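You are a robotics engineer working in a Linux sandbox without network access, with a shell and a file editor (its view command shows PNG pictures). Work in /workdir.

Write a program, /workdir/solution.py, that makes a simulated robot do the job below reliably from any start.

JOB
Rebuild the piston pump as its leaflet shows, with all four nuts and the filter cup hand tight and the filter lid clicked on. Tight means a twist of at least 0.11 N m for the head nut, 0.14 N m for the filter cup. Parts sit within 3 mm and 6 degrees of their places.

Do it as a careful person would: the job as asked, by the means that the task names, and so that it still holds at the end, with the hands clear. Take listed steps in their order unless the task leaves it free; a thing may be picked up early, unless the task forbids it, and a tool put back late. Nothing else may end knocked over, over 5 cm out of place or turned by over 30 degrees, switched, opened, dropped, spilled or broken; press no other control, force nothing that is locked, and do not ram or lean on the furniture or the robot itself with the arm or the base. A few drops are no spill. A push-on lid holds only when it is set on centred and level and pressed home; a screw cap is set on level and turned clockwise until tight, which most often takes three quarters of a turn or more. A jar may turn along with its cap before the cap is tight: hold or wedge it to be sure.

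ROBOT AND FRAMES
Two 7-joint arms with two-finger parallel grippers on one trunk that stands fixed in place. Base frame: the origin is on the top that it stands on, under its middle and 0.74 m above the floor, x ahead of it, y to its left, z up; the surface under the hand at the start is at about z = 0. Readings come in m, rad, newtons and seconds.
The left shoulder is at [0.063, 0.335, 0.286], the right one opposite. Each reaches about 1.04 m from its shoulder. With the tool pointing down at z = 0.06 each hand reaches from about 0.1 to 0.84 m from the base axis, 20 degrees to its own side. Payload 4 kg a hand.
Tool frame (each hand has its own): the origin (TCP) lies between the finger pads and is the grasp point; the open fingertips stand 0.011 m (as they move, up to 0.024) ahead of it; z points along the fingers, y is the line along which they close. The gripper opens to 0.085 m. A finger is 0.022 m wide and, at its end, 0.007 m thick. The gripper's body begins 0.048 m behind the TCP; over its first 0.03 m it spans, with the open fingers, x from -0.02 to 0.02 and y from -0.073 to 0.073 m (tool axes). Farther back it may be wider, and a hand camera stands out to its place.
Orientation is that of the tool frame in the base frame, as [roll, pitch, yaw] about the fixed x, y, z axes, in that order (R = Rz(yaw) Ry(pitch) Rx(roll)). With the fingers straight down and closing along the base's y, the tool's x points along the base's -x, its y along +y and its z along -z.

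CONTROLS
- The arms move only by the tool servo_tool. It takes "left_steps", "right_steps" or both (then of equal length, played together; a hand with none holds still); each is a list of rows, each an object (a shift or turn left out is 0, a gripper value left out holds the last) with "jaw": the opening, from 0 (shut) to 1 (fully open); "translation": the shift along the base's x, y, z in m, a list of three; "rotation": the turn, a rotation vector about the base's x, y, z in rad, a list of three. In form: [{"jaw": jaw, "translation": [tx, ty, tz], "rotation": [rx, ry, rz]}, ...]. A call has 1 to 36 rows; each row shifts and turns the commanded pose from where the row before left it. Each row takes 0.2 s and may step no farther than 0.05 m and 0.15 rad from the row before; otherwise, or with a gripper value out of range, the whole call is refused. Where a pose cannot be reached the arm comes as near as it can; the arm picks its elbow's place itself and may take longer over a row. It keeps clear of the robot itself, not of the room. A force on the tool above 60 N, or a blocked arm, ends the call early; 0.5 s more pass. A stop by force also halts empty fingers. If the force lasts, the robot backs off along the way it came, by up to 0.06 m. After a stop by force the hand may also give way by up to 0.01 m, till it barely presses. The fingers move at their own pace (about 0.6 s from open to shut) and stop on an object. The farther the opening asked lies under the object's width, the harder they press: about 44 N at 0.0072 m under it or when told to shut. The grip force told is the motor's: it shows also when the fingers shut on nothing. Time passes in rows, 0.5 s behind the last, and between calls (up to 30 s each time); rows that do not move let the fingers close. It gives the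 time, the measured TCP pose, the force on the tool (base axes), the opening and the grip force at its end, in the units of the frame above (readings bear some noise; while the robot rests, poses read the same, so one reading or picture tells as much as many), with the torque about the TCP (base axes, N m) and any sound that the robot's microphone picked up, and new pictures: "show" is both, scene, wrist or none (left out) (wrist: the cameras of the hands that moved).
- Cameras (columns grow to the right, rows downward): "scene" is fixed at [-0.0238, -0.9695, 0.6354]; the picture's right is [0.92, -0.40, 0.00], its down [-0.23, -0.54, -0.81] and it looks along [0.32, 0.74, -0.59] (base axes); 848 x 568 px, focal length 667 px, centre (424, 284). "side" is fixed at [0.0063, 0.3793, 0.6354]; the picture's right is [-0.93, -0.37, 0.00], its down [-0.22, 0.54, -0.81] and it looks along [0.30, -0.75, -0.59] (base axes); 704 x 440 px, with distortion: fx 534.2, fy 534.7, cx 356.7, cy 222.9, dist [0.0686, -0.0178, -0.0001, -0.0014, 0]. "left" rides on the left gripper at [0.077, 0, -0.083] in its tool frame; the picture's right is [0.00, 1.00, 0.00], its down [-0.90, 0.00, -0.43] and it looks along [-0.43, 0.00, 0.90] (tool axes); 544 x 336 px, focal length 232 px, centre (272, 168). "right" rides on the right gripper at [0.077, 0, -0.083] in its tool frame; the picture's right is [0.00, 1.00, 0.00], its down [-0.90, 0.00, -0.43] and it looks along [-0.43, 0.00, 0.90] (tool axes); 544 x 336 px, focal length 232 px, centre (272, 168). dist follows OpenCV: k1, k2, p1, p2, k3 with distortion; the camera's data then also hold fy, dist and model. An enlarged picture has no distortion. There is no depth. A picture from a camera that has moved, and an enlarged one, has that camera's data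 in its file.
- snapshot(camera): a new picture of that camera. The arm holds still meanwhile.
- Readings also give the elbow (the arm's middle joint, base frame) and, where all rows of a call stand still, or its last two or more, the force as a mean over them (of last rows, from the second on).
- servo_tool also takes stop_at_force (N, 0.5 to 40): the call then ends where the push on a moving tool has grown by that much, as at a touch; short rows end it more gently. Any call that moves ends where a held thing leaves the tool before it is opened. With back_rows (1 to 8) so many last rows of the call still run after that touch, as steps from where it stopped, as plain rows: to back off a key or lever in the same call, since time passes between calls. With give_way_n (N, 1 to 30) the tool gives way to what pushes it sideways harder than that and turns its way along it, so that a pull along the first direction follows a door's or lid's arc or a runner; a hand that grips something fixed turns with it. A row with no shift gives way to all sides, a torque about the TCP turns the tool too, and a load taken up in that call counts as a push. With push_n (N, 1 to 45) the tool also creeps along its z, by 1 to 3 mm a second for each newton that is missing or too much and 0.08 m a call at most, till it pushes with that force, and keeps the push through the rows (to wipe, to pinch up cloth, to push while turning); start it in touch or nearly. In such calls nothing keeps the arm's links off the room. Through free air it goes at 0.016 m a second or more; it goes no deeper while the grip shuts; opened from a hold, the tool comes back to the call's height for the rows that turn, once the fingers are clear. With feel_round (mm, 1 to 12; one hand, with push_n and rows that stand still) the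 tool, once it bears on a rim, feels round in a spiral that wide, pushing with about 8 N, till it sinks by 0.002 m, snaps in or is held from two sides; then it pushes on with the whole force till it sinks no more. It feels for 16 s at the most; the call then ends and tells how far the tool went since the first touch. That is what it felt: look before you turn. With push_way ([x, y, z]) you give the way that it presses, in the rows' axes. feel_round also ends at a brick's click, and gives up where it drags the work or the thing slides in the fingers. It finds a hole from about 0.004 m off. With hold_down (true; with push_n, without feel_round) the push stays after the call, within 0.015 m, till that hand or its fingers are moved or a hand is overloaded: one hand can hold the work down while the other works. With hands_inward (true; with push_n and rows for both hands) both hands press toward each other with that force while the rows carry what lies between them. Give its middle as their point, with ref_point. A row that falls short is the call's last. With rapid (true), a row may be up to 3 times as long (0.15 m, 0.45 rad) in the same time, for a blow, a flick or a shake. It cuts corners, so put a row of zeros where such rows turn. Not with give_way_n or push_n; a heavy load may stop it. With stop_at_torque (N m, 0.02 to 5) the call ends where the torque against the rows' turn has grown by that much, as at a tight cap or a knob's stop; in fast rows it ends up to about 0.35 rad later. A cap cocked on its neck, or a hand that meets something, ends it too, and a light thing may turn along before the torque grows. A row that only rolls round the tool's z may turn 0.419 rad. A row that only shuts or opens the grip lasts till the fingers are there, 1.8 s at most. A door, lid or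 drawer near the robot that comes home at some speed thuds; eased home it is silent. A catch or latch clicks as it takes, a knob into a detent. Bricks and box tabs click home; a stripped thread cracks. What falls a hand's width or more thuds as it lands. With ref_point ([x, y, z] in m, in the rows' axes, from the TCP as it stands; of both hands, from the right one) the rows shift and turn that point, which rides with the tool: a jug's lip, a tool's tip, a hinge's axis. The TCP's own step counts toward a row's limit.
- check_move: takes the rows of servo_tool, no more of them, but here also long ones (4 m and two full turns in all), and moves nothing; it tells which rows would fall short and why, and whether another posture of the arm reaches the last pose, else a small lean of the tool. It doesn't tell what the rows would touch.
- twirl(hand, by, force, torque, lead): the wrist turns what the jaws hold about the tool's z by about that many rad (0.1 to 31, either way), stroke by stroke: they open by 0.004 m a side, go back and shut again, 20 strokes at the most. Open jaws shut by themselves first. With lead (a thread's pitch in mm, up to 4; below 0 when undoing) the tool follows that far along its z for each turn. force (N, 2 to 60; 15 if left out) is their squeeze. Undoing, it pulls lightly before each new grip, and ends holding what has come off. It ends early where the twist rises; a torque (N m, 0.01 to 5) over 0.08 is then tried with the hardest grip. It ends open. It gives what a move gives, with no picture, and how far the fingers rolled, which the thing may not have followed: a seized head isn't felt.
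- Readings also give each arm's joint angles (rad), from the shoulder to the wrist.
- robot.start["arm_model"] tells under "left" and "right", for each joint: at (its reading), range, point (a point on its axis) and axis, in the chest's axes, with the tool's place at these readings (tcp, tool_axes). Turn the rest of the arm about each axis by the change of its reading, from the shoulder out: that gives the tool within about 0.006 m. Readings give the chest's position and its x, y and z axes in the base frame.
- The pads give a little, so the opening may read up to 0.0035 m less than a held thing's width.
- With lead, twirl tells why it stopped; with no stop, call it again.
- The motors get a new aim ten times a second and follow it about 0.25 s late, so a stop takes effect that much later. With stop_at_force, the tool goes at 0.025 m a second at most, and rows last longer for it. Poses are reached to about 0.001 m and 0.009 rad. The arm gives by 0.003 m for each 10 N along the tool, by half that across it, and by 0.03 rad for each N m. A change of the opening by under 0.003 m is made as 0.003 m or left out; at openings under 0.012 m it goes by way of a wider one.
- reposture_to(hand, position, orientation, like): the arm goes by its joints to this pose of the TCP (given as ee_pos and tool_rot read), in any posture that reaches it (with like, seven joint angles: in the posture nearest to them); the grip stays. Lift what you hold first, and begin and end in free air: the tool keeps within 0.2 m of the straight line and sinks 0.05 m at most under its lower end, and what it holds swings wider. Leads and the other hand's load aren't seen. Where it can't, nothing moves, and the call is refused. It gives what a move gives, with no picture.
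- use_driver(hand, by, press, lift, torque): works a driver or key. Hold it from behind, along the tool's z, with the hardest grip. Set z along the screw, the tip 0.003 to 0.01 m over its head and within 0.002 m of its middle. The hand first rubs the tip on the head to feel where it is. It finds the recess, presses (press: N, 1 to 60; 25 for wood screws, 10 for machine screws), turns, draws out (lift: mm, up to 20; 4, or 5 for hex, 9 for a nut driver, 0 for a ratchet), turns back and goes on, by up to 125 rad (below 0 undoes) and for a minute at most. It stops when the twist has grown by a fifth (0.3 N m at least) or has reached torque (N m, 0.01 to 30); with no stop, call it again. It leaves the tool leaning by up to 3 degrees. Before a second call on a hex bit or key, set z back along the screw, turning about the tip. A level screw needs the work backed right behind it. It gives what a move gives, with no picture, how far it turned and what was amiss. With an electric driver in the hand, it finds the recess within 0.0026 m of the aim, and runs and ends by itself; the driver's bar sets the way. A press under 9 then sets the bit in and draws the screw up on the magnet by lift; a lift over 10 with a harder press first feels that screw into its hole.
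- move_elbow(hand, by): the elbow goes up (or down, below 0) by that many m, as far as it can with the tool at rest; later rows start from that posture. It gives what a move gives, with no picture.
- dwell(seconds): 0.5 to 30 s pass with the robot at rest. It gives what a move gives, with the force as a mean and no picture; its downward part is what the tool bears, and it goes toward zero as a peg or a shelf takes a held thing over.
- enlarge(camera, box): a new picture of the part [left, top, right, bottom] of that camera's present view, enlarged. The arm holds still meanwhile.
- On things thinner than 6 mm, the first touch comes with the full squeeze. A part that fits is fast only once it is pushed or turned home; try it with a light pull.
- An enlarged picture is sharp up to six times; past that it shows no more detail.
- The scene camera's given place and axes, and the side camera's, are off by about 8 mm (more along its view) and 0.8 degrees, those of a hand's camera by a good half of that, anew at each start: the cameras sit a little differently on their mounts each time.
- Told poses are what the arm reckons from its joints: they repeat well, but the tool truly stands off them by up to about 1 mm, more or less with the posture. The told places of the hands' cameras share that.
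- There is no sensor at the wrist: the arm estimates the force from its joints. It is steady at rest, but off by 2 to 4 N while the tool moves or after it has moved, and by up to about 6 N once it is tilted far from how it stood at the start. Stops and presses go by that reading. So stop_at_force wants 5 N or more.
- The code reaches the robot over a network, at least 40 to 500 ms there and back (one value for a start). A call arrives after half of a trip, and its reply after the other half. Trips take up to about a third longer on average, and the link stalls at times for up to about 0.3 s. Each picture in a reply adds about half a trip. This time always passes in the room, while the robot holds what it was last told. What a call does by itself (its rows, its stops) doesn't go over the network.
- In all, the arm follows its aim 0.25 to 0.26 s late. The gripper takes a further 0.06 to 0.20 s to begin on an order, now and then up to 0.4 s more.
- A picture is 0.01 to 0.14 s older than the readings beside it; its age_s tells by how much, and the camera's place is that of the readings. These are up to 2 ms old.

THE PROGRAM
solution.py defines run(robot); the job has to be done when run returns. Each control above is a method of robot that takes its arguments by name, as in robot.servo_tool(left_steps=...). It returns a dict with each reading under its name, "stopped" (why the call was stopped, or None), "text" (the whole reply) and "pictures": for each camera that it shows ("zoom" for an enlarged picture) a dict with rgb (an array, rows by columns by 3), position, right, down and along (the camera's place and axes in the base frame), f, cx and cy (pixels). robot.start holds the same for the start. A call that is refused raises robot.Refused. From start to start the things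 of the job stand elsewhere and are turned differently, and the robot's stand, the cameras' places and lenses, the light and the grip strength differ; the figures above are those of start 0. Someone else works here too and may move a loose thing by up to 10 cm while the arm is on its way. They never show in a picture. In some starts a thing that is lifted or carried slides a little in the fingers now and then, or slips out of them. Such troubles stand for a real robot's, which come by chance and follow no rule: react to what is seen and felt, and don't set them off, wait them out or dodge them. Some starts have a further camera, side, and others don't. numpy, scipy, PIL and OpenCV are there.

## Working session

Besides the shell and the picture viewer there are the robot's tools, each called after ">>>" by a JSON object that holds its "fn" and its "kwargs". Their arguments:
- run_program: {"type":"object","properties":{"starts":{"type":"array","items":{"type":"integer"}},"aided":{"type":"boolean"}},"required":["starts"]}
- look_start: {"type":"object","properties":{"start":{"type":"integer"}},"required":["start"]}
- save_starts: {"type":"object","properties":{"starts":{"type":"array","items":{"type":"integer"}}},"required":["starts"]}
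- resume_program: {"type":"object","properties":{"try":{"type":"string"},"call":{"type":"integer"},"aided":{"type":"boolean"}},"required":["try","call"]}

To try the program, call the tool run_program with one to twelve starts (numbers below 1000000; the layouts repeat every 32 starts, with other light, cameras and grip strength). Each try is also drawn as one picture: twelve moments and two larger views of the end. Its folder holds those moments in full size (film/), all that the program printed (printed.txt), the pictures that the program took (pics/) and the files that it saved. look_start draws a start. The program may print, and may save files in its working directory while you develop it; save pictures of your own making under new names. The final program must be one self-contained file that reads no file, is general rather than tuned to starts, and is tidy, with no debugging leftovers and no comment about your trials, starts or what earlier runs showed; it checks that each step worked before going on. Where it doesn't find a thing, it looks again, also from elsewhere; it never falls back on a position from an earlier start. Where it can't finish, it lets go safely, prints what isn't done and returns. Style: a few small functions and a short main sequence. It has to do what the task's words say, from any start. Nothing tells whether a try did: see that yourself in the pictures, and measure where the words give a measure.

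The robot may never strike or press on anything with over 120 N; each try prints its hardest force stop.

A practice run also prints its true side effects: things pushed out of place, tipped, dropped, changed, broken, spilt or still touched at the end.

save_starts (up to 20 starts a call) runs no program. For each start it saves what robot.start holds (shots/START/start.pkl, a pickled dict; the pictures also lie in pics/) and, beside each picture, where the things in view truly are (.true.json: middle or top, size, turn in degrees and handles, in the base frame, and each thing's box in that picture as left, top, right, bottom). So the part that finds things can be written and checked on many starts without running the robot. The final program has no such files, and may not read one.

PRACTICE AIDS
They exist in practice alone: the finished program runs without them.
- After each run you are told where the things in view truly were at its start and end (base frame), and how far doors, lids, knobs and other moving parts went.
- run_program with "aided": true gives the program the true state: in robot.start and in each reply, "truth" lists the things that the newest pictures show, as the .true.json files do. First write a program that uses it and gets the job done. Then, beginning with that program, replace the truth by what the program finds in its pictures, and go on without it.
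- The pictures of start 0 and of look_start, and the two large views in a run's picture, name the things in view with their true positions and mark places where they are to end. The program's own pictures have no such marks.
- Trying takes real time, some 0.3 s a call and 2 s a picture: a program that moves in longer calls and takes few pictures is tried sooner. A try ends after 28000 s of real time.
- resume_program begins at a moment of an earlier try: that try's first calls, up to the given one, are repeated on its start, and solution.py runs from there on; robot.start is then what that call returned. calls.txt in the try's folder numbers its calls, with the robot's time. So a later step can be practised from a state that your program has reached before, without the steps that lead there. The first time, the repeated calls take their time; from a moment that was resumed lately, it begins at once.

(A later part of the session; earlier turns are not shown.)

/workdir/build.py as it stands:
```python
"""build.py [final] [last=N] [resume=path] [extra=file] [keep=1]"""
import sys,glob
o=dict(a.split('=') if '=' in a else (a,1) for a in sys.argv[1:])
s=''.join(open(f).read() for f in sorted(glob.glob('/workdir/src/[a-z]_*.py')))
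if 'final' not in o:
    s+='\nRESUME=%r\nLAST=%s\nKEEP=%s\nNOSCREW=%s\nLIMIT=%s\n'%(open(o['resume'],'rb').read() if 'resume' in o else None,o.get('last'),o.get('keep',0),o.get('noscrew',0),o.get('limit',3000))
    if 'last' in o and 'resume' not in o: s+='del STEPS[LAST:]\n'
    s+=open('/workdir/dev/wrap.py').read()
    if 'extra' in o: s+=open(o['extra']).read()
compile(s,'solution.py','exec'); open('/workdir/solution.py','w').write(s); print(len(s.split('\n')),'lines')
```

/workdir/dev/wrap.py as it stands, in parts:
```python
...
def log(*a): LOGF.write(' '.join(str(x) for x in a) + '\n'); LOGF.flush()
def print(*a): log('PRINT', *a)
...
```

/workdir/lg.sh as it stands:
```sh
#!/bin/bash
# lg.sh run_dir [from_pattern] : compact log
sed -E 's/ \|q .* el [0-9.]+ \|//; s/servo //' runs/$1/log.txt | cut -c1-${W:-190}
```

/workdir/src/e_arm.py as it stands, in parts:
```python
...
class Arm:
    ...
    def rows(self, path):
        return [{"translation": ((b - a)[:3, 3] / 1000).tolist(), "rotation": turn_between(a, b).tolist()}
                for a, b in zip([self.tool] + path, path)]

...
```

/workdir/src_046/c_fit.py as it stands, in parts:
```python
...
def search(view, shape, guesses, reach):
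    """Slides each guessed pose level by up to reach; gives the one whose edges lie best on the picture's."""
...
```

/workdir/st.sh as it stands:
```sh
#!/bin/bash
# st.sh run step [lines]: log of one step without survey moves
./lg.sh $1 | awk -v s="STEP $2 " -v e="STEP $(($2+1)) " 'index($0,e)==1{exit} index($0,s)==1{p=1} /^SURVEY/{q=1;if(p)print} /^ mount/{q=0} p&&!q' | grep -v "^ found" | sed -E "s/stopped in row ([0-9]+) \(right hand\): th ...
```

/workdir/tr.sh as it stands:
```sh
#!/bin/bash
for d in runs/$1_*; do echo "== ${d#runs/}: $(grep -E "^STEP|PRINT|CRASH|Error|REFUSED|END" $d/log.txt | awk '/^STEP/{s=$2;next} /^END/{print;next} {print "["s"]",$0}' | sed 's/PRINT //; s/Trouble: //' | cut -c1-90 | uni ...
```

>>> {"fn": "run_program", "kwargs": {"starts": [187,188,190,191,196,201,202,203,204,205,211,213]}}

```text
start 187: the program ran to its end; ended at 1042 s after 576 calls; force stops 0; side effects: none; picture: runs/047_start187/film.png
truly, at the start (base frame, m): finned cylinder middle [0.142, 0.092, 0.022], turned 157.0 degrees; piston middle [0.192, 0.24, 0.033], turned 72.0 degrees; valve plate middle [0.373, 0.083, 0.016], turned -75.0 degrees; disc valve middle [0.136, 0.0, 0.008], turned 160.0 degrees; disc valve middle [0.141, -0.059, 0.008], turned -47.0 degrees; cylinder head middle [0.267, 0.092, 0.018], turned 125.0 degrees; pleated filter middle [0.405, -0.32, 0.013], turned -87.0 degrees; head nut middle [0.026, -0.189, 0.008], turned -49.0 degrees; head nut middle [0.182, -0.008, 0.008], turned -78.0 degrees; head nut middle [0.39, 0.008, 0.008], turned -143.0 degrees; head nut middle [0.243, -0.388, 0.008], turned -55.0 degrees; filter cup middle [0.4, -0.183, 0.015], turned 117.0 degrees; filter lid middle [0.481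, -0.364, 0.009], turned 179.0 degrees; pump leaflet middle [0.561, -0.076, 0.133], turned -89.0 degrees; short plate rest middle [0.373, 0.083, 0.006], turned -75.0 degrees; piston block middle [0.345, 0.207, 0.016], turned -90.0 degrees
truly, at the end (base frame, m): finned cylinder middle [0.28, -0.055, 0.072], turned 90.0 degrees; piston middle [0.281, -0.055, 0.057], turned 40.0 degrees; valve plate middle [0.281, -0.054, 0.098], turned -90.0 degrees; disc valve middle [0.281, -0.065, 0.106], turned 113.0 degrees; disc valve middle [0.28, -0.043, 0.106], turned -74.0 degrees; cylinder head middle [0.28, -0.054, 0.119], turned 90.0 degrees; pleated filter middle [0.28, -0.054, 0.152], turned 45.0 degrees; head nut middle [0.299, -0.085, 0.13], turned 170.0 degrees; head nut middle [0.261, -0.085, 0.13], turned -107.0 degrees; head nut middle [0.299, -0.025, 0.13], turned -165.0 degrees; head nut middle [0.261, -0.025, 0.13], turned 20.0 degrees; filter cup middle [0.28, -0.054, 0.143], turned -126.0 degrees; filter lid middle [0.28, -0.054, 0.162], turned -107.0 degrees; pump crankcase middle [0.288, -0.055, 0.067], turned -90.0 degrees; short plate rest middle [0.373, 0.083, 0.006], turned -76.0 degrees; pump leaflet middle [0.561, -0.076, 0.133], turned -89.0 degrees

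start 188: the program ran to its end; ended at 1239 s after 610 calls; force stops 0; side effects: none; picture: runs/047_start188/film.png
truly, at the start (base frame, m): finned cylinder middle [0.233, -0.309, 0.022], turned -21.0 degrees; piston middle [0.104, -0.45, 0.033], turned -169.0 degrees; valve plate middle [0.358, -0.31, 0.016], turned -99.0 degrees; disc valve middle [0.412, -0.514, 0.008], turned 44.0 degrees; disc valve middle [0.441, -0.44, 0.008], turned 148.0 degrees; cylinder head middle [0.214, -0.185, 0.018], turned 31.0 degrees; pleated filter middle [0.097, -0.723, 0.013], turned -71.0 degrees; head nut middle [0.112, -0.638, 0.008], turned 26.0 degrees; head nut middle [0.379, -0.587, 0.008], turned -40.0 degrees; head nut middle [0.348, -0.71, 0.008], turned -73.0 degrees; head nut middle [0.347, -0.563, 0.008], turned 9.0 degrees; filter cup middle [0.08, -0.558, 0.015], turned -174.0 degrees; filter lid middle [0.457, -0.734, 0.009], turned 88.0 degrees; pegged nut block middle [0.205, -0.645, 0.009], turned -90.0 degrees; pressure plate middle [0.355, -0.012, 0.024], turned -104.0 degrees; piston block middle [0.345, -0.193, 0.016], turned -90.0 degrees
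truly, at the end (base frame, m): finned cylinder middle [0.281, -0.455, 0.072], turned -90.0 degrees; piston middle [0.281, -0.455, 0.057], turned 171.0 degrees; valve plate middle [0.281, -0.455, 0.098], turned -90.0 degrees; disc valve middle [0.281, -0.444, 0.106], turned 41.0 degrees; disc valve middle [0.28, -0.466, 0.106], turned 51.0 degrees; cylinder head middle [0.281, -0.454, 0.119], turned -90.0 degrees; pleated filter middle [0.281, -0.456, 0.152], turned -26.0 degrees; head nut middle [0.261, -0.485, 0.13], turned -42.0 degrees; head nut middle [0.299, -0.425, 0.13], turned -158.0 degrees; head nut middle [0.299, -0.485, 0.13], turned -95.0 degrees; head nut middle [0.261, -0.425, 0.13], turned -95.0 degrees; filter cup middle [0.281, -0.454, 0.143], turned -179.0 degrees; filter lid middle [0.281, -0.454, 0.162], turned 102.0 degrees; pump crankcase middle [0.288, -0.455, 0.067], turned -90.0 degrees; short plate rest middle [0.358, -0.31, 0.006], turned -99.0 degrees; pump leaflet middle [0.564, -0.455, 0.133], turned -90.0 degrees
truly, parts that move: light switch rocker turns from -7 (shut) to 7 (open) degrees: 7 at the start, 7 to 7 on the way, 7 at the end

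start 190: the program ran to its end; ended at 1223 s after 569 calls; force stops 0; side effects: none; picture: runs/047_start190/film.png
truly, at the start (base frame, m): finned cylinder middle [0.163, -0.15, 0.022], turned 71.0 degrees; piston middle [0.416, 0.1, 0.033], turned 86.0 degrees; valve plate middle [0.365, -0.045, 0.016], turned -78.0 degrees; disc valve middle [0.348, -0.38, 0.008], turned -19.0 degrees; disc valve middle [0.444, -0.043, 0.008], turned -84.0 degrees; cylinder head middle [0.21, 0.028, 0.018], turned 140.0 degrees; pleated filter middle [0.324, -0.321, 0.013], turned 101.0 degrees; head nut middle [0.287, -0.518, 0.008], turned -32.0 degrees; head nut middle [0.228, -0.295, 0.019], turned 96.0 degrees; head nut middle [0.433, -0.125, 0.008], turned -140.0 degrees; head nut middle [0.466, -0.192, 0.008], turned 124.0 degrees; filter cup middle [0.414, -0.418, 0.015], turned -129.0 degrees; filter lid middle [0.37, -0.5, 0.009], turned 87.0 degrees; pump leaflet middle [0.596, -0.233, 0.133], turned -88.0 degrees; piston block middle [0.43, 0.063, 0.016], turned -87.0 degrees; short plate rest middle [0.365, -0.045, 0.006], turned -78.0 degrees
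truly, at the end (base frame, m): finned cylinder middle [0.331, -0.205, 0.072], turned 89.0 degrees; piston middle [0.331, -0.206, 0.057], turned 57.0 degrees; valve plate middle [0.331, -0.205, 0.098], turned -90.0 degrees; disc valve middle [0.331, -0.216, 0.106], turned 5.0 degrees; disc valve middle [0.331, -0.193, 0.106], turned -92.0 degrees; cylinder head middle [0.33, -0.205, 0.119], turned 90.0 degrees; pleated filter middle [0.329, -0.205, 0.152], turned 54.0 degrees; head nut middle [0.349, -0.235, 0.13], turned 28.0 degrees; head nut middle [0.349, -0.175, 0.13], turned 141.0 degrees; head nut middle [0.311, -0.235, 0.13], turned -102.0 degrees; head nut middle [0.311, -0.175, 0.13], turned 25.0 degrees; filter cup middle [0.33, -0.205, 0.143], turned -17.0 degrees; filter lid middle [0.33, -0.205, 0.162], turned 131.0 degrees; pump crankcase middle [0.338, -0.205, 0.067], turned -90.0 degrees; pump leaflet middle [0.596, -0.233, 0.133], turned -88.0 degrees; short plate rest middle [0.365, -0.045, 0.006], turned -78.0 degrees

start 191: the program ran to its end; ended at 1093 s after 592 calls; force stops 0; side effects: none; picture: runs/047_start191/film.png
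truly, at the start (base frame, m): finned cylinder middle [0.409, -0.537, 0.022], turned 45.0 degrees; piston middle [0.213, -0.127, 0.033], turned 158.0 degrees; valve plate middle [0.41, -0.264, 0.016], turned -57.0 degrees; disc valve middle [0.445, -0.703, 0.008], turned -178.0 degrees; disc valve middle [0.144, -0.603, 0.008], turned -33.0 degrees; cylinder head middle [0.255, -0.269, 0.018], turned -152.0 degrees; pleated filter middle [0.391, -0.629, 0.013], turned 89.0 degrees; head nut middle [0.133, -0.51, 0.008], turned 23.0 degrees; head nut middle [0.482, -0.687, 0.008], turned 38.0 degrees; head nut middle [0.188, -0.361, 0.008], turned 41.0 degrees; head nut middle [0.155, -0.411, 0.008], turned -88.0 degrees; filter cup middle [0.217, -0.437, 0.015], turned -45.0 degrees; filter lid middle [0.389, -0.698, 0.009], turned -80.0 degrees; pressure plate middle [0.405, 0.038, 0.024], turned -104.0 degrees; piston block middle [0.395, -0.143, 0.016], turned -90.0 degrees; pegged nut block middle [0.255, -0.595, 0.009], turned -90.0 degrees
truly, at the end (base frame, m): finned cylinder middle [0.331, -0.406, 0.072], turned 90.0 degrees; piston middle [0.331, -0.406, 0.057], turned 77.0 degrees; valve plate middle [0.331, -0.406, 0.098], turned -90.0 degrees; disc valve middle [0.331, -0.394, 0.106], turned -105.0 degrees; disc valve middle [0.331, -0.417, 0.106], turned 15.0 degrees; cylinder head middle [0.331, -0.405, 0.119], turned 90.0 degrees; pleated filter middle [0.331, -0.405, 0.152], turned 89.0 degrees; head nut middle [0.311, -0.375, 0.13], turned -23.0 degrees; head nut middle [0.311, -0.435, 0.13], turned -31.0 degrees; head nut middle [0.349, -0.375, 0.13], turned -27.0 degrees; head nut middle [0.349, -0.435, 0.13], turned -86.0 degrees; filter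 cup middle [0.331, -0.405, 0.143], turned -81.0 degrees; filter lid middle [0.331, -0.405, 0.162], turned -50.0 degrees; pump crankcase middle [0.338, -0.405, 0.067], turned -90.0 degrees; pump leaflet middle [0.597, -0.378, 0.133], turned -95.0 degrees; short plate rest middle [0.41, -0.264, 0.006], turned -57.0 degrees

start 196: the program ran to its end; ended at 1135 s after 569 calls; force stops 0; side effects: none; picture: runs/047_start196/film.png
truly, at the start (base frame, m): finned cylinder middle [0.192, -0.064, 0.022], turned -126.0 degrees; piston middle [0.377, 0.229, 0.033], turned -178.0 degrees; valve plate middle [0.351, 0.052, 0.016], turned -86.0 degrees; disc valve middle [0.435, -0.009, 0.008], turned 79.0 degrees; disc valve middle [0.393, -0.348, 0.008], turned -52.0 degrees; cylinder head middle [0.199, 0.092, 0.018], turned -12.0 degrees; pleated filter middle [0.554, -0.339, 0.013], turned -21.0 degrees; head nut middle [0.266, -0.196, 0.008], turned 151.0 degrees; head nut middle [0.221, -0.173, 0.008], turned -69.0 degrees; head nut middle [0.186, -0.157, 0.008], turned 66.0 degrees; head nut middle [0.446, -0.144, 0.008], turned -127.0 degrees; filter cup middle [0.4, -0.213, 0.015], turned -178.0 degrees; filter lid middle [0.388, -0.403, 0.009], turned -92.0 degrees; pump leaflet middle [0.596, -0.06, 0.133], turned -94.0 degrees; pump crankcase middle [0.338, -0.105, 0.067], turned -90.0 degrees; short plate rest middle [0.351, 0.052, 0.006], turned -86.0 degrees
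truly, at the end (base frame, m): finned cylinder middle [0.331, -0.105, 0.072], turned -90.0 degrees; piston middle [0.331, -0.105, 0.057], turned 171.0 degrees; valve plate middle [0.33, -0.104, 0.098], turned -90.0 degrees; disc valve middle [0.331, -0.093, 0.106], turned 73.0 degrees; disc valve middle [0.33, -0.116, 0.106], turned -42.0 degrees; cylinder head middle [0.331, -0.105, 0.119], turned -90.0 degrees; pleated filter middle [0.331, -0.105, 0.152], turned -48.0 degrees; head nut middle [0.311, -0.075, 0.13], turned 153.0 degrees; head nut middle [0.349, -0.135, 0.13], turned -87.0 degrees; head nut middle [0.311, -0.135, 0.13], turned 24.0 degrees; head nut middle [0.349, -0.075, 0.13], turned 147.0 degrees; filter cup middle [0.331, -0.105, 0.143], turned -68.0 degrees; filter lid middle [0.331, -0.105, 0.162], turned -47.0 degrees; pump crankcase middle [0.338, -0.105, 0.067], turned -90.0 degrees; short plate rest middle [0.351, 0.052, 0.006], turned -86.0 degrees; pump leaflet middle [0.596, -0.06, 0.133], turned -94.0 degrees

start 201: the program ran to its end; ended at 1815 s after 797 calls; force stops 0; side effects: none; picture: runs/047_start201/film.png
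truly, at the start (base frame, m): finned cylinder middle [0.171, -0.041, 0.022], turned 148.0 degrees; piston middle [0.251, 0.086, 0.033], turned 170.0 degrees; valve plate middle [0.434, 0.008, 0.016], turned -64.0 degrees; disc valve middle [0.32, -0.464, 0.008], turned -80.0 degrees; disc valve middle [0.314, -0.008, 0.008], turned 17.0 degrees; cylinder head middle [0.189, -0.177, 0.018], turned 123.0 degrees; pleated filter middle [0.446, -0.29, 0.013], turned 54.0 degrees; head nut middle [0.213, -0.256, 0.008], turned -100.0 degrees; head nut middle [0.327, -0.345, 0.008], turned -158.0 degrees; head nut middle [0.267, -0.455, 0.019], turned -120.0 degrees; head nut middle [0.149, -0.418, 0.008], turned -128.0 degrees; filter cup middle [0.47, -0.409, 0.015], turned 15.0 degrees; filter lid middle [0.388, -0.432, 0.009], turned -76.0 degrees; pump leaflet middle [0.601, -0.122, 0.133], turned -88.0 degrees; pegged nut block middle [0.235, -0.386, 0.009], turned -83.0 degrees; short plate rest middle [0.434, 0.008, 0.006], turned -64.0 degrees
truly, at the end (base frame, m): finned cylinder middle [0.33, -0.154, 0.072], turned 90.0 degrees; piston middle [0.331, -0.154, 0.057], turned 147.0 degrees; valve plate middle [0.33, -0.154, 0.098], turned -90.0 degrees; disc valve middle [0.33, -0.143, 0.106], turned 32.0 degrees; disc valve middle [0.33, -0.166, 0.106], turned -31.0 degrees; cylinder head middle [0.331, -0.155, 0.119], turned 90.0 degrees; pleated filter middle [0.331, -0.155, 0.152], turned 11.0 degrees; head nut middle [0.311, -0.125, 0.13], turned -20.0 degrees; head nut middle [0.311, -0.185, 0.13], turned -89.0 degrees; head nut middle [0.349, -0.125, 0.13], turned -26.0 degrees; head nut middle [0.349, -0.185, 0.13], turned -141.0 degrees; filter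 cup middle [0.331, -0.155, 0.143], turned 127.0 degrees; filter lid middle [0.331, -0.155, 0.162], turned 44.0 degrees; pump crankcase middle [0.338, -0.155, 0.067], turned -90.0 degrees; pump leaflet middle [0.601, -0.122, 0.133], turned -88.0 degrees; short plate rest middle [0.434, 0.008, 0.006], turned -64.0 degrees

start 202: the program ran to its end; ended at 1357 s after 723 calls; force stops 0; side effects: none; picture: runs/047_start202/film.png
truly, at the start (base frame, m): finned cylinder middle [0.137, -0.017, 0.022], turned 93.0 degrees; piston middle [0.447, 0.031, 0.033], turned -125.0 degrees; valve plate middle [0.377, 0.052, 0.016], turned -90.0 degrees; disc valve middle [0.324, 0.011, 0.008], turned -114.0 degrees; disc valve middle [0.3, -0.194, 0.008], turned -177.0 degrees; cylinder head middle [0.094, 0.101, 0.018], turned -62.0 degrees; pleated filter middle [0.084, -0.202, 0.013], turned 97.0 degrees; head nut middle [0.129, -0.099, 0.008], turned 148.0 degrees; head nut middle [0.195, -0.063, 0.008], turned -13.0 degrees; head nut middle [0.209, -0.127, 0.008], turned 173.0 degrees; head nut middle [0.484, -0.232, 0.008], turned 93.0 degrees; filter cup middle [0.444, -0.062, 0.015], turned -93.0 degrees; filter lid middle [0.463, -0.362, 0.009], turned 74.0 degrees; pump leaflet middle [0.614, -0.105, 0.133], turned -90.0 degrees; pump crankcase middle [0.338, -0.105, 0.067], turned -90.0 degrees; short plate rest middle [0.377, 0.052, 0.006], turned -90.0 degrees
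truly, at the end (base frame, m): finned cylinder middle [0.33, -0.104, 0.072], turned 90.0 degrees; piston middle [0.33, -0.105, 0.057], turned 80.0 degrees; valve plate middle [0.33, -0.104, 0.098], turned -90.0 degrees; disc valve middle [0.33, -0.115, 0.106], turned 171.0 degrees; disc valve middle [0.33, -0.093, 0.106], turned 179.0 degrees; cylinder head middle [0.33, -0.104, 0.119], turned -90.0 degrees; pleated filter middle [0.331, -0.104, 0.152], turned 105.0 degrees; head nut middle [0.349, -0.075, 0.13], turned 136.0 degrees; head nut middle [0.311, -0.075, 0.13], turned -38.0 degrees; head nut middle [0.311, -0.135, 0.13], turned 135.0 degrees; head nut middle [0.349, -0.135, 0.13], turned 142.0 degrees; filter cup middle [0.33, -0.104, 0.143], turned -24.0 degrees; filter lid middle [0.33, -0.104, 0.162], turned 121.0 degrees; pump crankcase middle [0.338, -0.105, 0.067], turned -90.0 degrees; short plate rest middle [0.377, 0.052, 0.006], turned -90.0 degrees; pump leaflet middle [0.614, -0.105, 0.133], turned -90.0 degrees

start 203: the program ran to its end; ended at 1293 s after 645 calls; force stops 0; side effects: none; picture: runs/047_start203/film.png
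truly, at the start (base frame, m): finned cylinder middle [0.404, -0.096, 0.022], turned 71.0 degrees; piston middle [0.301, 0.123, 0.033], turned -7.0 degrees; valve plate middle [0.218, 0.088, 0.016], turned -61.0 degrees; disc valve middle [0.117, -0.208, 0.008], turned -170.0 degrees; disc valve middle [0.098, -0.034, 0.008], turned 159.0 degrees; cylinder head middle [0.185, -0.117, 0.018], turned -90.0 degrees; pleated filter middle [0.256, -0.365, 0.013], turned 50.0 degrees; head nut middle [0.417, -0.28, 0.008], turned 120.0 degrees; head nut middle [0.111, -0.161, 0.008], turned -93.0 degrees; head nut middle [0.145, -0.045, 0.008], turned 15.0 degrees; head nut middle [0.187, -0.384, 0.008], turned 150.0 degrees; filter cup middle [0.347, -0.219, 0.015], turned -83.0 degrees; filter lid middle [0.369, -0.335, 0.009], turned 179.0 degrees; pump leaflet middle [0.564, -0.055, 0.133], turned -90.0 degrees; pump crankcase middle [0.288, -0.055, 0.067], turned -90.0 degrees; piston block middle [0.345, 0.207, 0.016], turned -90.0 degrees
truly, at the end (base frame, m): finned cylinder middle [0.281, -0.054, 0.072], turned 90.0 degrees; piston middle [0.28, -0.054, 0.057], turned -18.0 degrees; valve plate middle [0.281, -0.054, 0.098], turned -90.0 degrees; disc valve middle [0.281, -0.043, 0.106], turned -157.0 degrees; disc valve middle [0.28, -0.066, 0.106], turned -111.0 degrees; cylinder head middle [0.28, -0.054, 0.119], turned -90.0 degrees; pleated filter middle [0.281, -0.053, 0.152], turned 166.0 degrees; head nut middle [0.299, -0.085, 0.13], turned 24.0 degrees; head nut middle [0.261, -0.085, 0.13], turned -106.0 degrees; head nut middle [0.261, -0.025, 0.13], turned 23.0 degrees; head nut middle [0.299, -0.025, 0.13], turned -162.0 degrees; filter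 cup middle [0.28, -0.054, 0.143], turned -1.0 degrees; filter lid middle [0.28, -0.054, 0.162], turned -121.0 degrees; pump crankcase middle [0.288, -0.055, 0.067], turned -90.0 degrees; short plate rest middle [0.218, 0.088, 0.006], turned -61.0 degrees; pump leaflet middle [0.564, -0.055, 0.133], turned -90.0 degrees

start 204: the program ran to its end; ended at 1228 s after 624 calls; force stops 0; side effects: none; picture: runs/047_start204/film.png
truly, at the start (base frame, m): finned cylinder middle [0.209, -0.127, 0.022], turned -167.0 degrees; piston middle [0.497, 0.059, 0.033], turned -138.0 degrees; valve plate middle [0.394, -0.05, 0.016], turned -92.0 degrees; disc valve middle [0.481, -0.132, 0.008], turned -161.0 degrees; disc valve middle [0.411, -0.373, 0.008], turned 78.0 degrees; cylinder head middle [0.095, -0.079, 0.018], turned 56.0 degrees; pleated filter middle [0.598, -0.476, 0.013], turned -6.0 degrees; head nut middle [0.466, -0.39, 0.008], turned 152.0 degrees; head nut middle [0.286, -0.3, 0.008], turned -83.0 degrees; head nut middle [0.472, -0.297, 0.008], turned 154.0 degrees; head nut middle [0.358, -0.344, 0.008], turned 104.0 degrees; filter cup middle [0.198, -0.243, 0.015], turned 144.0 degrees; filter lid middle [0.369, -0.468, 0.009], turned -86.0 degrees; piston block middle [0.461, 0.072, 0.016], turned -115.0 degrees; short plate rest middle [0.394, -0.05, 0.006], turned -92.0 degrees; pump leaflet middle [0.607, -0.206, 0.133], turned -91.0 degrees
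truly, at the end (base frame, m): finned cylinder middle [0.331, -0.204, 0.072], turned 90.0 degrees; piston middle [0.331, -0.204, 0.057], turned -153.0 degrees; valve plate middle [0.331, -0.204, 0.098], turned -90.0 degrees; disc valve middle [0.331, -0.193, 0.106], turned 117.0 degrees; disc valve middle [0.331, -0.215, 0.106], turned 101.0 degrees; cylinder head middle [0.331, -0.204, 0.119], turned 90.0 degrees; pleated filter middle [0.33, -0.204, 0.152], turned -19.0 degrees; head nut middle [0.311, -0.235, 0.13], turned -142.0 degrees; head nut middle [0.311, -0.175, 0.13], turned -133.0 degrees; head nut middle [0.349, -0.235, 0.13], turned -74.0 degrees; head nut middle [0.349, -0.175, 0.13], turned 162.0 degrees; filter cup middle [0.331, -0.204, 0.143], turned 177.0 degrees; filter lid middle [0.331, -0.204, 0.162], turned -40.0 degrees; pump crankcase middle [0.338, -0.205, 0.067], turned -90.0 degrees; short plate rest middle [0.394, -0.05, 0.006], turned -92.0 degrees; pump leaflet middle [0.607, -0.206, 0.133], turned -91.0 degrees

start 205: the program ran to its end; ended at 1758 s after 808 calls; force stops 0; side effects: none; picture: runs/047_start205/film.png
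truly, at the start (base frame, m): finned cylinder middle [0.198, 0.133, 0.022], turned 9.0 degrees; piston middle [0.293, 0.137, 0.033], turned -165.0 degrees; valve plate middle [0.402, 0.041, 0.016], turned -107.0 degrees; disc valve middle [0.305, -0.383, 0.019], turned -128.0 degrees; disc valve middle [0.311, -0.331, 0.019], turned 90.0 degrees; cylinder head middle [0.113, -0.02, 0.018], turned -14.0 degrees; pleated filter middle [0.219, -0.199, 0.013], turned -84.0 degrees; head nut middle [0.473, -0.216, 0.008], turned -86.0 degrees; head nut middle [0.208, -0.397, 0.008], turned 88.0 degrees; head nut middle [0.267, 0.034, 0.008], turned -170.0 degrees; head nut middle [0.234, -0.341, 0.008], turned 165.0 degrees; filter cup middle [0.171, -0.109, 0.015], turned -46.0 degrees; filter lid middle [0.447, -0.326, 0.009], turned -115.0 degrees; pump leaflet middle [0.61, -0.109, 0.133], turned -89.0 degrees; short plate rest middle [0.402, 0.041, 0.006], turned -107.0 degrees; pump crankcase middle [0.338, -0.105, 0.067], turned -90.0 degrees
truly, at the end (base frame, m): finned cylinder middle [0.33, -0.104, 0.072], turned 90.0 degrees; piston middle [0.331, -0.104, 0.057], turned 178.0 degrees; valve plate middle [0.331, -0.104, 0.098], turned -90.0 degrees; disc valve middle [0.331, -0.116, 0.106], turned -63.0 degrees; disc valve middle [0.33, -0.092, 0.106], turned 128.0 degrees; cylinder head middle [0.331, -0.104, 0.119], turned -90.0 degrees; pleated filter middle [0.33, -0.105, 0.152], turned -15.0 degrees; head nut middle [0.311, -0.075, 0.13], turned -90.0 degrees; head nut middle [0.349, -0.135, 0.13], turned 148.0 degrees; head nut middle [0.311, -0.135, 0.13], turned -159.0 degrees; head nut middle [0.349, -0.075, 0.13], turned -157.0 degrees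; filter cup middle [0.331, -0.104, 0.143], turned -8.0 degrees; filter lid middle [0.331, -0.104, 0.162], turned -79.0 degrees; pump crankcase middle [0.338, -0.105, 0.067], turned -90.0 degrees; short plate rest middle [0.402, 0.041, 0.006], turned -107.0 degrees; pump leaflet middle [0.61, -0.109, 0.133], turned -89.0 degrees
truly, parts that move: light switch rocker turns from -7 (shut) to 7 (open) degrees: 7 at the start, 7 to 7 on the way, 7 at the end

start 211: the program ran to its end; ended at 1108 s after 598 calls; force stops 0; side effects: none; picture: runs/047_start211/film.png
truly, at the start (base frame, m): finned cylinder middle [0.231, 0.135, 0.022], turned 21.0 degrees; piston middle [0.41, 0.021, 0.033], turned -88.0 degrees; valve plate middle [0.342, 0.026, 0.016], turned -95.0 degrees; disc valve middle [0.414, -0.289, 0.008], turned 140.0 degrees; disc valve middle [0.282, -0.387, 0.008], turned -99.0 degrees; cylinder head middle [0.244, 0.032, 0.018], turned 43.0 degrees; pleated filter middle [0.482, -0.371, 0.013], turned -21.0 degrees; head nut middle [0.382, -0.21, 0.008], turned -140.0 degrees; head nut middle [0.323, -0.409, 0.008], turned 41.0 degrees; head nut middle [0.186, -0.382, 0.008], turned -76.0 degrees; head nut middle [0.185, -0.413, 0.008], turned 15.0 degrees; filter cup middle [0.387, -0.377, 0.015], turned -135.0 degrees; filter lid middle [0.095, -0.182, 0.009], turned 53.0 degrees; pump leaflet middle [0.614, -0.105, 0.133], turned -90.0 degrees; pump crankcase middle [0.338, -0.105, 0.067], turned -90.0 degrees; short plate rest middle [0.342, 0.026, 0.006], turned -95.0 degrees
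truly, at the end (base frame, m): finned cylinder middle [0.331, -0.105, 0.072], turned 89.0 degrees; piston middle [0.331, -0.105, 0.057], turned -92.0 degrees; valve plate middle [0.331, -0.105, 0.098], turned -91.0 degrees; disc valve middle [0.331, -0.094, 0.106], turned 170.0 degrees; cylinder head middle [0.331, -0.105, 0.119], turned 89.0 degrees; pleated filter middle [0.33, -0.106, 0.152], turned -46.0 degrees; head nut middle [0.349, -0.135, 0.13], turned -138.0 degrees; head nut middle [0.311, -0.135, 0.13], turned 158.0 degrees; head nut middle [0.311, -0.075, 0.13], turned -80.0 degrees; head nut middle [0.349, -0.075, 0.13], turned 98.0 degrees; filter cup middle [0.331, -0.105, 0.143], turned -22.0 degrees; filter lid middle [0.331, -0.105, 0.162], turned 65.0 degrees; pump crankcase middle [0.338, -0.105, 0.067], turned -90.0 degrees; short plate rest middle [0.342, 0.026, 0.006], turned -95.0 degrees; pump leaflet middle [0.614, -0.105, 0.133], turned -90.0 degrees; pegged nut block middle [0.255, -0.295, 0.009], turned -90.0 degrees

start 213: the program ran to its end; ended at 1044 s after 582 calls; force stops 0; side effects: none; picture: runs/047_start213/film.png
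truly, at the start (base frame, m): finned cylinder middle [0.191, 0.008, 0.022], turned -86.0 degrees; piston middle [0.49, 0.181, 0.033], turned -1.0 degrees; valve plate middle [0.431, 0.041, 0.016], turned -119.0 degrees; disc valve middle [0.404, -0.434, 0.008], turned 158.0 degrees; disc valve middle [0.46, -0.212, 0.008], turned 49.0 degrees; cylinder head middle [0.27, 0.096, 0.018], turned 96.0 degrees; pleated filter middle [0.215, -0.109, 0.013], turned 79.0 degrees; head nut middle [0.453, -0.426, 0.008], turned 60.0 degrees; head nut middle [0.326, -0.24, 0.008], turned -90.0 degrees; head nut middle [0.486, -0.437, 0.008], turned -91.0 degrees; head nut middle [0.486, -0.145, 0.008], turned -64.0 degrees; filter cup middle [0.386, -0.261, 0.015], turned -97.0 degrees; filter lid middle [0.015, -0.222, 0.009], turned -18.0 degrees; pump leaflet middle [0.614, -0.105, 0.133], turned -90.0 degrees; pump crankcase middle [0.338, -0.105, 0.067], turned -90.0 degrees; short plate rest middle [0.431, 0.041, 0.006], turned -119.0 degrees
truly, at the end (base frame, m): finned cylinder middle [0.33, -0.105, 0.072], turned -90.0 degrees; piston middle [0.33, -0.105, 0.057], turned -7.0 degrees; valve plate middle [0.33, -0.105, 0.098], turned -90.0 degrees; disc valve middle [0.331, -0.116, 0.106], turned -148.0 degrees; disc valve middle [0.331, -0.094, 0.106], turned 77.0 degrees; cylinder head middle [0.331, -0.105, 0.119], turned 90.0 degrees; pleated filter middle [0.33, -0.105, 0.152], turned 34.0 degrees; head nut middle [0.311, -0.135, 0.13], turned 154.0 degrees; head nut middle [0.311, -0.075, 0.13], turned -17.0 degrees; head nut middle [0.349, -0.075, 0.13], turned -22.0 degrees; head nut middle [0.349, -0.135, 0.13], turned -138.0 degrees; filter cup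 middle [0.331, -0.105, 0.143], turned -20.0 degrees; filter lid middle [0.331, -0.105, 0.162], turned -168.0 degrees; pump crankcase middle [0.338, -0.105, 0.067], turned -90.0 degrees; short plate rest middle [0.431, 0.041, 0.006], turned -119.0 degrees; pump leaflet middle [0.614, -0.105, 0.133], turned -90.0 degrees
truly, parts that move: light switch rocker turns from -7 (shut) to 7 (open) degrees: 7 at the start, 7 to 7 on the way, 7 at the end
```

```bash
cd /workdir; ./tr.sh 047; W=140 ./st.sh 047_start211 3 60 | grep "fit.*seen\|PRINT\|STEP"; W=140 ./st.sh 047_start211 4 60 | grep "fit.*seen\|PRINT\|STEP"
```

```text
== 047_start187: END real 1714 
== 047_start188: [7] REFUSED reposture_to it found no way there; nothing moved END real 2011 
== 047_start190: END real 1917 
== 047_start191: END real 1848 
== 047_start196: END real 1884 
== 047_start201: 3 [12] the filter lid left the fingers. END real 2406 
== 047_start202: [1] the piston is not where it was seen. [9] the head nut is not where it was seen. END real 2173 
== 047_start203: [3] the disc valve is not where it was seen. END real 2121 
== 047_start204: [6] the head nut is not where it was seen. END real 1974 
== 047_start205: [0] the finned cylinder left the fingers. [0] the finned cylinder is not where it was seen. END real 2520 
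== 047_start211: END real 1792 
== 047_start213: END real 1756 
STEP 3 disc valve call 111 real 402
 fit 35 seen_on_pump [ 330.48 -117.5 98.99] yaw -93.5 tilt [0. 0.] score 0.74 
STEP 4 disc valve call 152 real 486
 fit 45 seen_on_pump [330.79 -94.9 98.23] yaw -93.1 tilt [0. 0.] score 0.69 
```

```bash
cd /workdir; python - <<'EOF'
import re,glob,numpy as np
for f in sorted(glob.glob('runs/04[47]_*/log.txt')):
    out=[];step=None;rows=[]
    def flush():
        if step in (6,7,8,9,10) and rows:
            # last gripped run
            i=max(k for k,r in enumerate(rows) if r[2]>15); j=i
            while rows[j-1][2]>15: j-=1
            base=rows[i+1][0]
            out.append('%.2f'%max(r[0]-base for r in rows[j:i+1]))
    g=[]
    for l in open(f):
        if l.startswith('STEP'): flush(); step=int(l.split()[1]); rows=[]
        m=re.search(r'Mz (\S+) w (\S+) (\S+) ',l)
        if m: rows.append([float(x) for x in m.groups()]); g.append(float(m[3]))
    print(f[5:17],'grip %.0f'%np.percentile([x for x in g if x>10],50),out)
EOF
```

```text
044_start174 grip 43 ['0.20', '0.25', '0.29', '0.26', '-0.11']
044_start175 grip 23 ['0.11', '0.30', '0.12', '0.32', '0.01']
044_start176 grip 43 ['0.36', '0.29', '0.49', '0.27', '0.29']
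044_start177 grip 42 ['0.43', '0.17', '0.22', '0.29', '-0.14']
044_start178 grip 34 ['0.26', '0.19', '0.34', '0.29', '-0.04']
044_start179 grip 34 []
044_start180 grip 34 ['0.29', '0.15', '0.17', '0.13', '-0.01']
044_start182 grip 25 ['0.21', '0.29', '0.23', '0.33', '-0.10']
044_start183 grip 25 ['0.18', '0.29', '0.16', '0.22', '0.17']
044_start184 grip 29 ['0.35', '0.10', '0.19', '0.20', '0.05']
044_start185 grip 30 ['0.20', '0.17', '0.26', '0.21', '0.00']
044_start186 grip 28 ['0.24', '0.28', '0.20', '0.23', '-0.03']
047_start187 grip 42 ['0.45', '0.49', '0.37', '0.41', '0.30']
047_start188 grip 38 ['0.34', '0.70', '0.26', '0.15', '0.20']
047_start190 grip 35 ['0.30', '0.41', '0.25', '0.23', '-0.02']
047_start191 grip 26 ['0.34', '0.16', '0.16', '0.18', '-0.01']
047_start196 grip 31 ['0.29', '0.10', '0.27', '0.21', '0.06']
047_start201 grip 23 ['0.16', '0.27', '0.32', '-0.09', '0.06']
047_start202 grip 42 ['0.35', '0.33', '0.35', '0.22', '0.06']
047_start203 grip 38 ['0.21', '0.18', '0.44', '0.35', '-0.01']
047_start204 grip 20 ['0.12', '0.15', '0.18', '0.05', '0.01']
047_start205 grip 36 ['0.30', '0.33', '0.19', '0.28', '0.05']
047_start211 grip 21 ['0.12', '0.08', '0.09', '0.11', '0.10']
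047_start213 grip 23 ['0.22', '0.26', '0.25', '0.24', '0.08']
```

```bash
cd /workdir; W=200 ./st.sh 047_start211 7 200 | grep -v "fit" | tail -17 | cut -c1-130; W=200 ./st.sh 047_start211 10 200 | tail -22 | cut -c1-150
```

```text
 #325 585.3 25 [311.2 -76.8 156.2] F [-1.9, 0.3, 0.7] Mz 0.16 w 24.3 0.0
 #326 586.7 2 [311.2 -75.6 156.9] F [-3.0, 2.6, 0.3] Mz 0.16 w 13.1 20.6
 #327 592.3 25 [310.8 -75.7 155.9] F [-2.6, 2.7, -0.9] Mz 0.07 w 13.1 20.8
 #328 593.5 2 [311.9 -76.5 155.8] F [-0.9, -0.9, -1.5] Mz 0.13 w 24.3 0.0
 #329 599.2 25 [310.9 -76.3 155.9] F [1.1, 0.5, 0.1] Mz 0.13 w 24.3 0.0
 #330 600.6 2 [310.8 -75.4 155.9] F [0.4, 2.5, 0.2] Mz 0.15 w 12.7 20.9
 #331 606.2 25 [310.6 -75.8 155.1] F [-1.0, -0.1, -0.9] Mz 0.22 w 12.7 20.3
 #332 607.5 2 [311.1 -76.1 155. ] F [-0.8, 0.0, -0.7] Mz 0.19 w 24.3 0.0
 #333 613.1 25 [311.9 -76.2 154.9] F [-1.5, -0.1, -0.1] Mz 0.18 w 24.3 0.1
 #334 614.4 2 [311.5 -75.5 155.1] F [0.3, 3.1, 0.3] Mz 0.13 w 12.7 20.4
 #335 615.8 4 [311.5 -75.7 155.1] F [1.1, 3.2, -0.6] Mz 0.18 w 12.7 20.8
 #336 617.0 3 [311.4 -75.9 155. ] F [-1.2, 2.4, -0.1] Mz 0.27 w 12.7 21.1
 #337 618.2 3 [311.2 -75.8 154.8] F [-1.4, 0.8, -1.9] Mz 0.06 w 13.1 20.6
 #338 619.4 3 [311.1 -75.8 154.8] F [-0.2, -1.7, 0.4] Mz 0.15 w 13.1 21.1
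 #339 620.7 3 [310.7 -75.7 154.6] F [-2.0, 0.8, 1.1] Mz 0.21 w 14.8 20.9
 #340 621.9 2 [311.1 -75.9 154.7] F [0.5, -0.6, 2.1] Mz 0.19 w 25.3 0.0
 #341 622.9 2 [310.9 -76. 209.1] F [-0.5, 0.1, 1.4] Mz 0.13 w 25.3 0.1
 #512 966.2 13 [ 331.2 -106.6 213.1] F [-0.6, -0.9, 1.0] Mz 0.05 w 62.9 0.1
 #513 968.6 1 sf12 [ 330.9 -106.6 168.3] F [-0.8, -1.3, -0.3] Mz 0.05 w 62.9 0.1
 #514 970.0 2 [ 330.6 -105.7 168.8] F [-1.3, 1.4, 0.2] Mz 0.04 w 49.6 20.3
 #515 976.5 25 st0.35 [ 330.5 -106. 167.7] F [-2.2, 3.8, 0.5] Mz 0.27 w 49.6 21.1
 #516 978.1 2 [ 331.3 -107.2 167.2] F [-2.2, 1.3, -0.1] Mz 0.17 w 61.9 0.0
 #517 983.6 25 [ 331.1 -107.6 167.5] F [-1.1, 0.1, -0.1] Mz -0.03 w 61.9 0.0
 #518 985.0 2 [ 331.3 -105.5 168.1] F [-0.7, 2.9, 0.2] Mz 0.02 w 50.0 21.3
 #519 992.3 25 st0.35 [ 330.9 -105. 166.5] F [-0.8, 5.0, -0.1] Mz 0.11 w 50.0 20.6
 #520 993.9 2 [ 330.8 -105. 166.5] F [-0.9, -0.4, -0.5] Mz 0.14 w 61.9 0.1
 #521 999.5 25 [ 330.5 -106.9 166.2] F [0.2, -1.0, 1.0] Mz -0.02 w 61.9 0.0
 #522 1000.9 2 [ 330.7 -105.8 166.8] F [-0.7, 1.3, 1.0] Mz 0.06 w 49.2 20.8
 #523 1007.3 25 st0.35 [ 330.7 -105.8 165.2] F [-2.8, 1.0, 0.9] Mz -0.03 w 49.2 20.5
 #524 1008.5 2 [ 331. -107. 165.1] F [-0.3, -0.8, -0.4] Mz -0.01 w 62.3 0.1
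 #525 1014.3 25 [ 330.6 -107.2 164.7] F [-0.9, -0.3, -0.1] Mz 0.13 w 62.3 0.1
 #526 1015.7 2 [ 330.5 -105.9 165.3] F [-1.5, 2.7, -0.2] Mz 0.14 w 49.6 20.8
 #527 1019.8 20 st0.35 [ 330.3 -105.8 164.4] F [1.5, -2.0, -0.4] Mz -0.03 w 50.0 20.4 STOP18 torque
 #528 1020.9 4 st0.35 [ 329.8 -105.6 164.5] F [-1.4, -0.5, 0.6] Mz -0.15 w 49.2 20.9 STOP3 torque
 #529 1022.0 3 st0.35 [ 329.9 -105.6 164.5] F [-1.7, 0.5, 0.6] Mz -0.14 w 50.0 20.7 STOP3 torque
 #530 1023.2 2 [ 329.9 -105.6 164.5] F [-0.9, -0.2, -0.1] Mz 0.04 w 61.9 0.1
 #531 1024.2 2 [ 329.1 -105.8 213.4] F [0.2, 0.9, -0.6] Mz -0.03 w 61.9 0.1
 fit 237 measure_pump [ 330.89 -106.3 0. ] yaw -90.5 tilt [0. 0.] score 0.59 
 fit 238 seen_on_pump [ 330.88 -106.21 127.71] yaw -91.1 tilt [0. 0.] score 0.74 
```

```bash
cd /workdir; cp -r src src_047; python build.py final; cp solution.py final_048.py; tail -25 solution.py
```

```text
1408 lines
        except (Trouble, bench.arm.robot.Refused) as trouble:
            print(f"Trouble: {trouble}.")
    raise Trouble(f"the {step.kind.name} could not be fitted")


def park(arm):
    """Swings the idle arm out of the way."""
    here = arm.raised(arm.station(), 390) - (40, 0, 0, 0, 0)
    arm.swing(here, (400, 0.9, 400, here[3], 0))


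def run(robot):
    bench, steps = Bench(Arm(robot, "right")), list(STEPS)
    try:
        park(Arm(robot, "left"))
        bench.survey()
        while steps:
            persevere(bench, steps[0])
            steps.pop(0)
    except (Trouble, robot.Refused) as trouble:
        print(f"Stopped: {trouble}. Not done: {', '.join(step.kind.name for step in steps)}.")
        if bench.load:
            with contextlib.suppress(Trouble, robot.Refused):
                set_down(bench)
    bench.arm.swing(bench.arm.raised(bench.arm.station(), 320))
```

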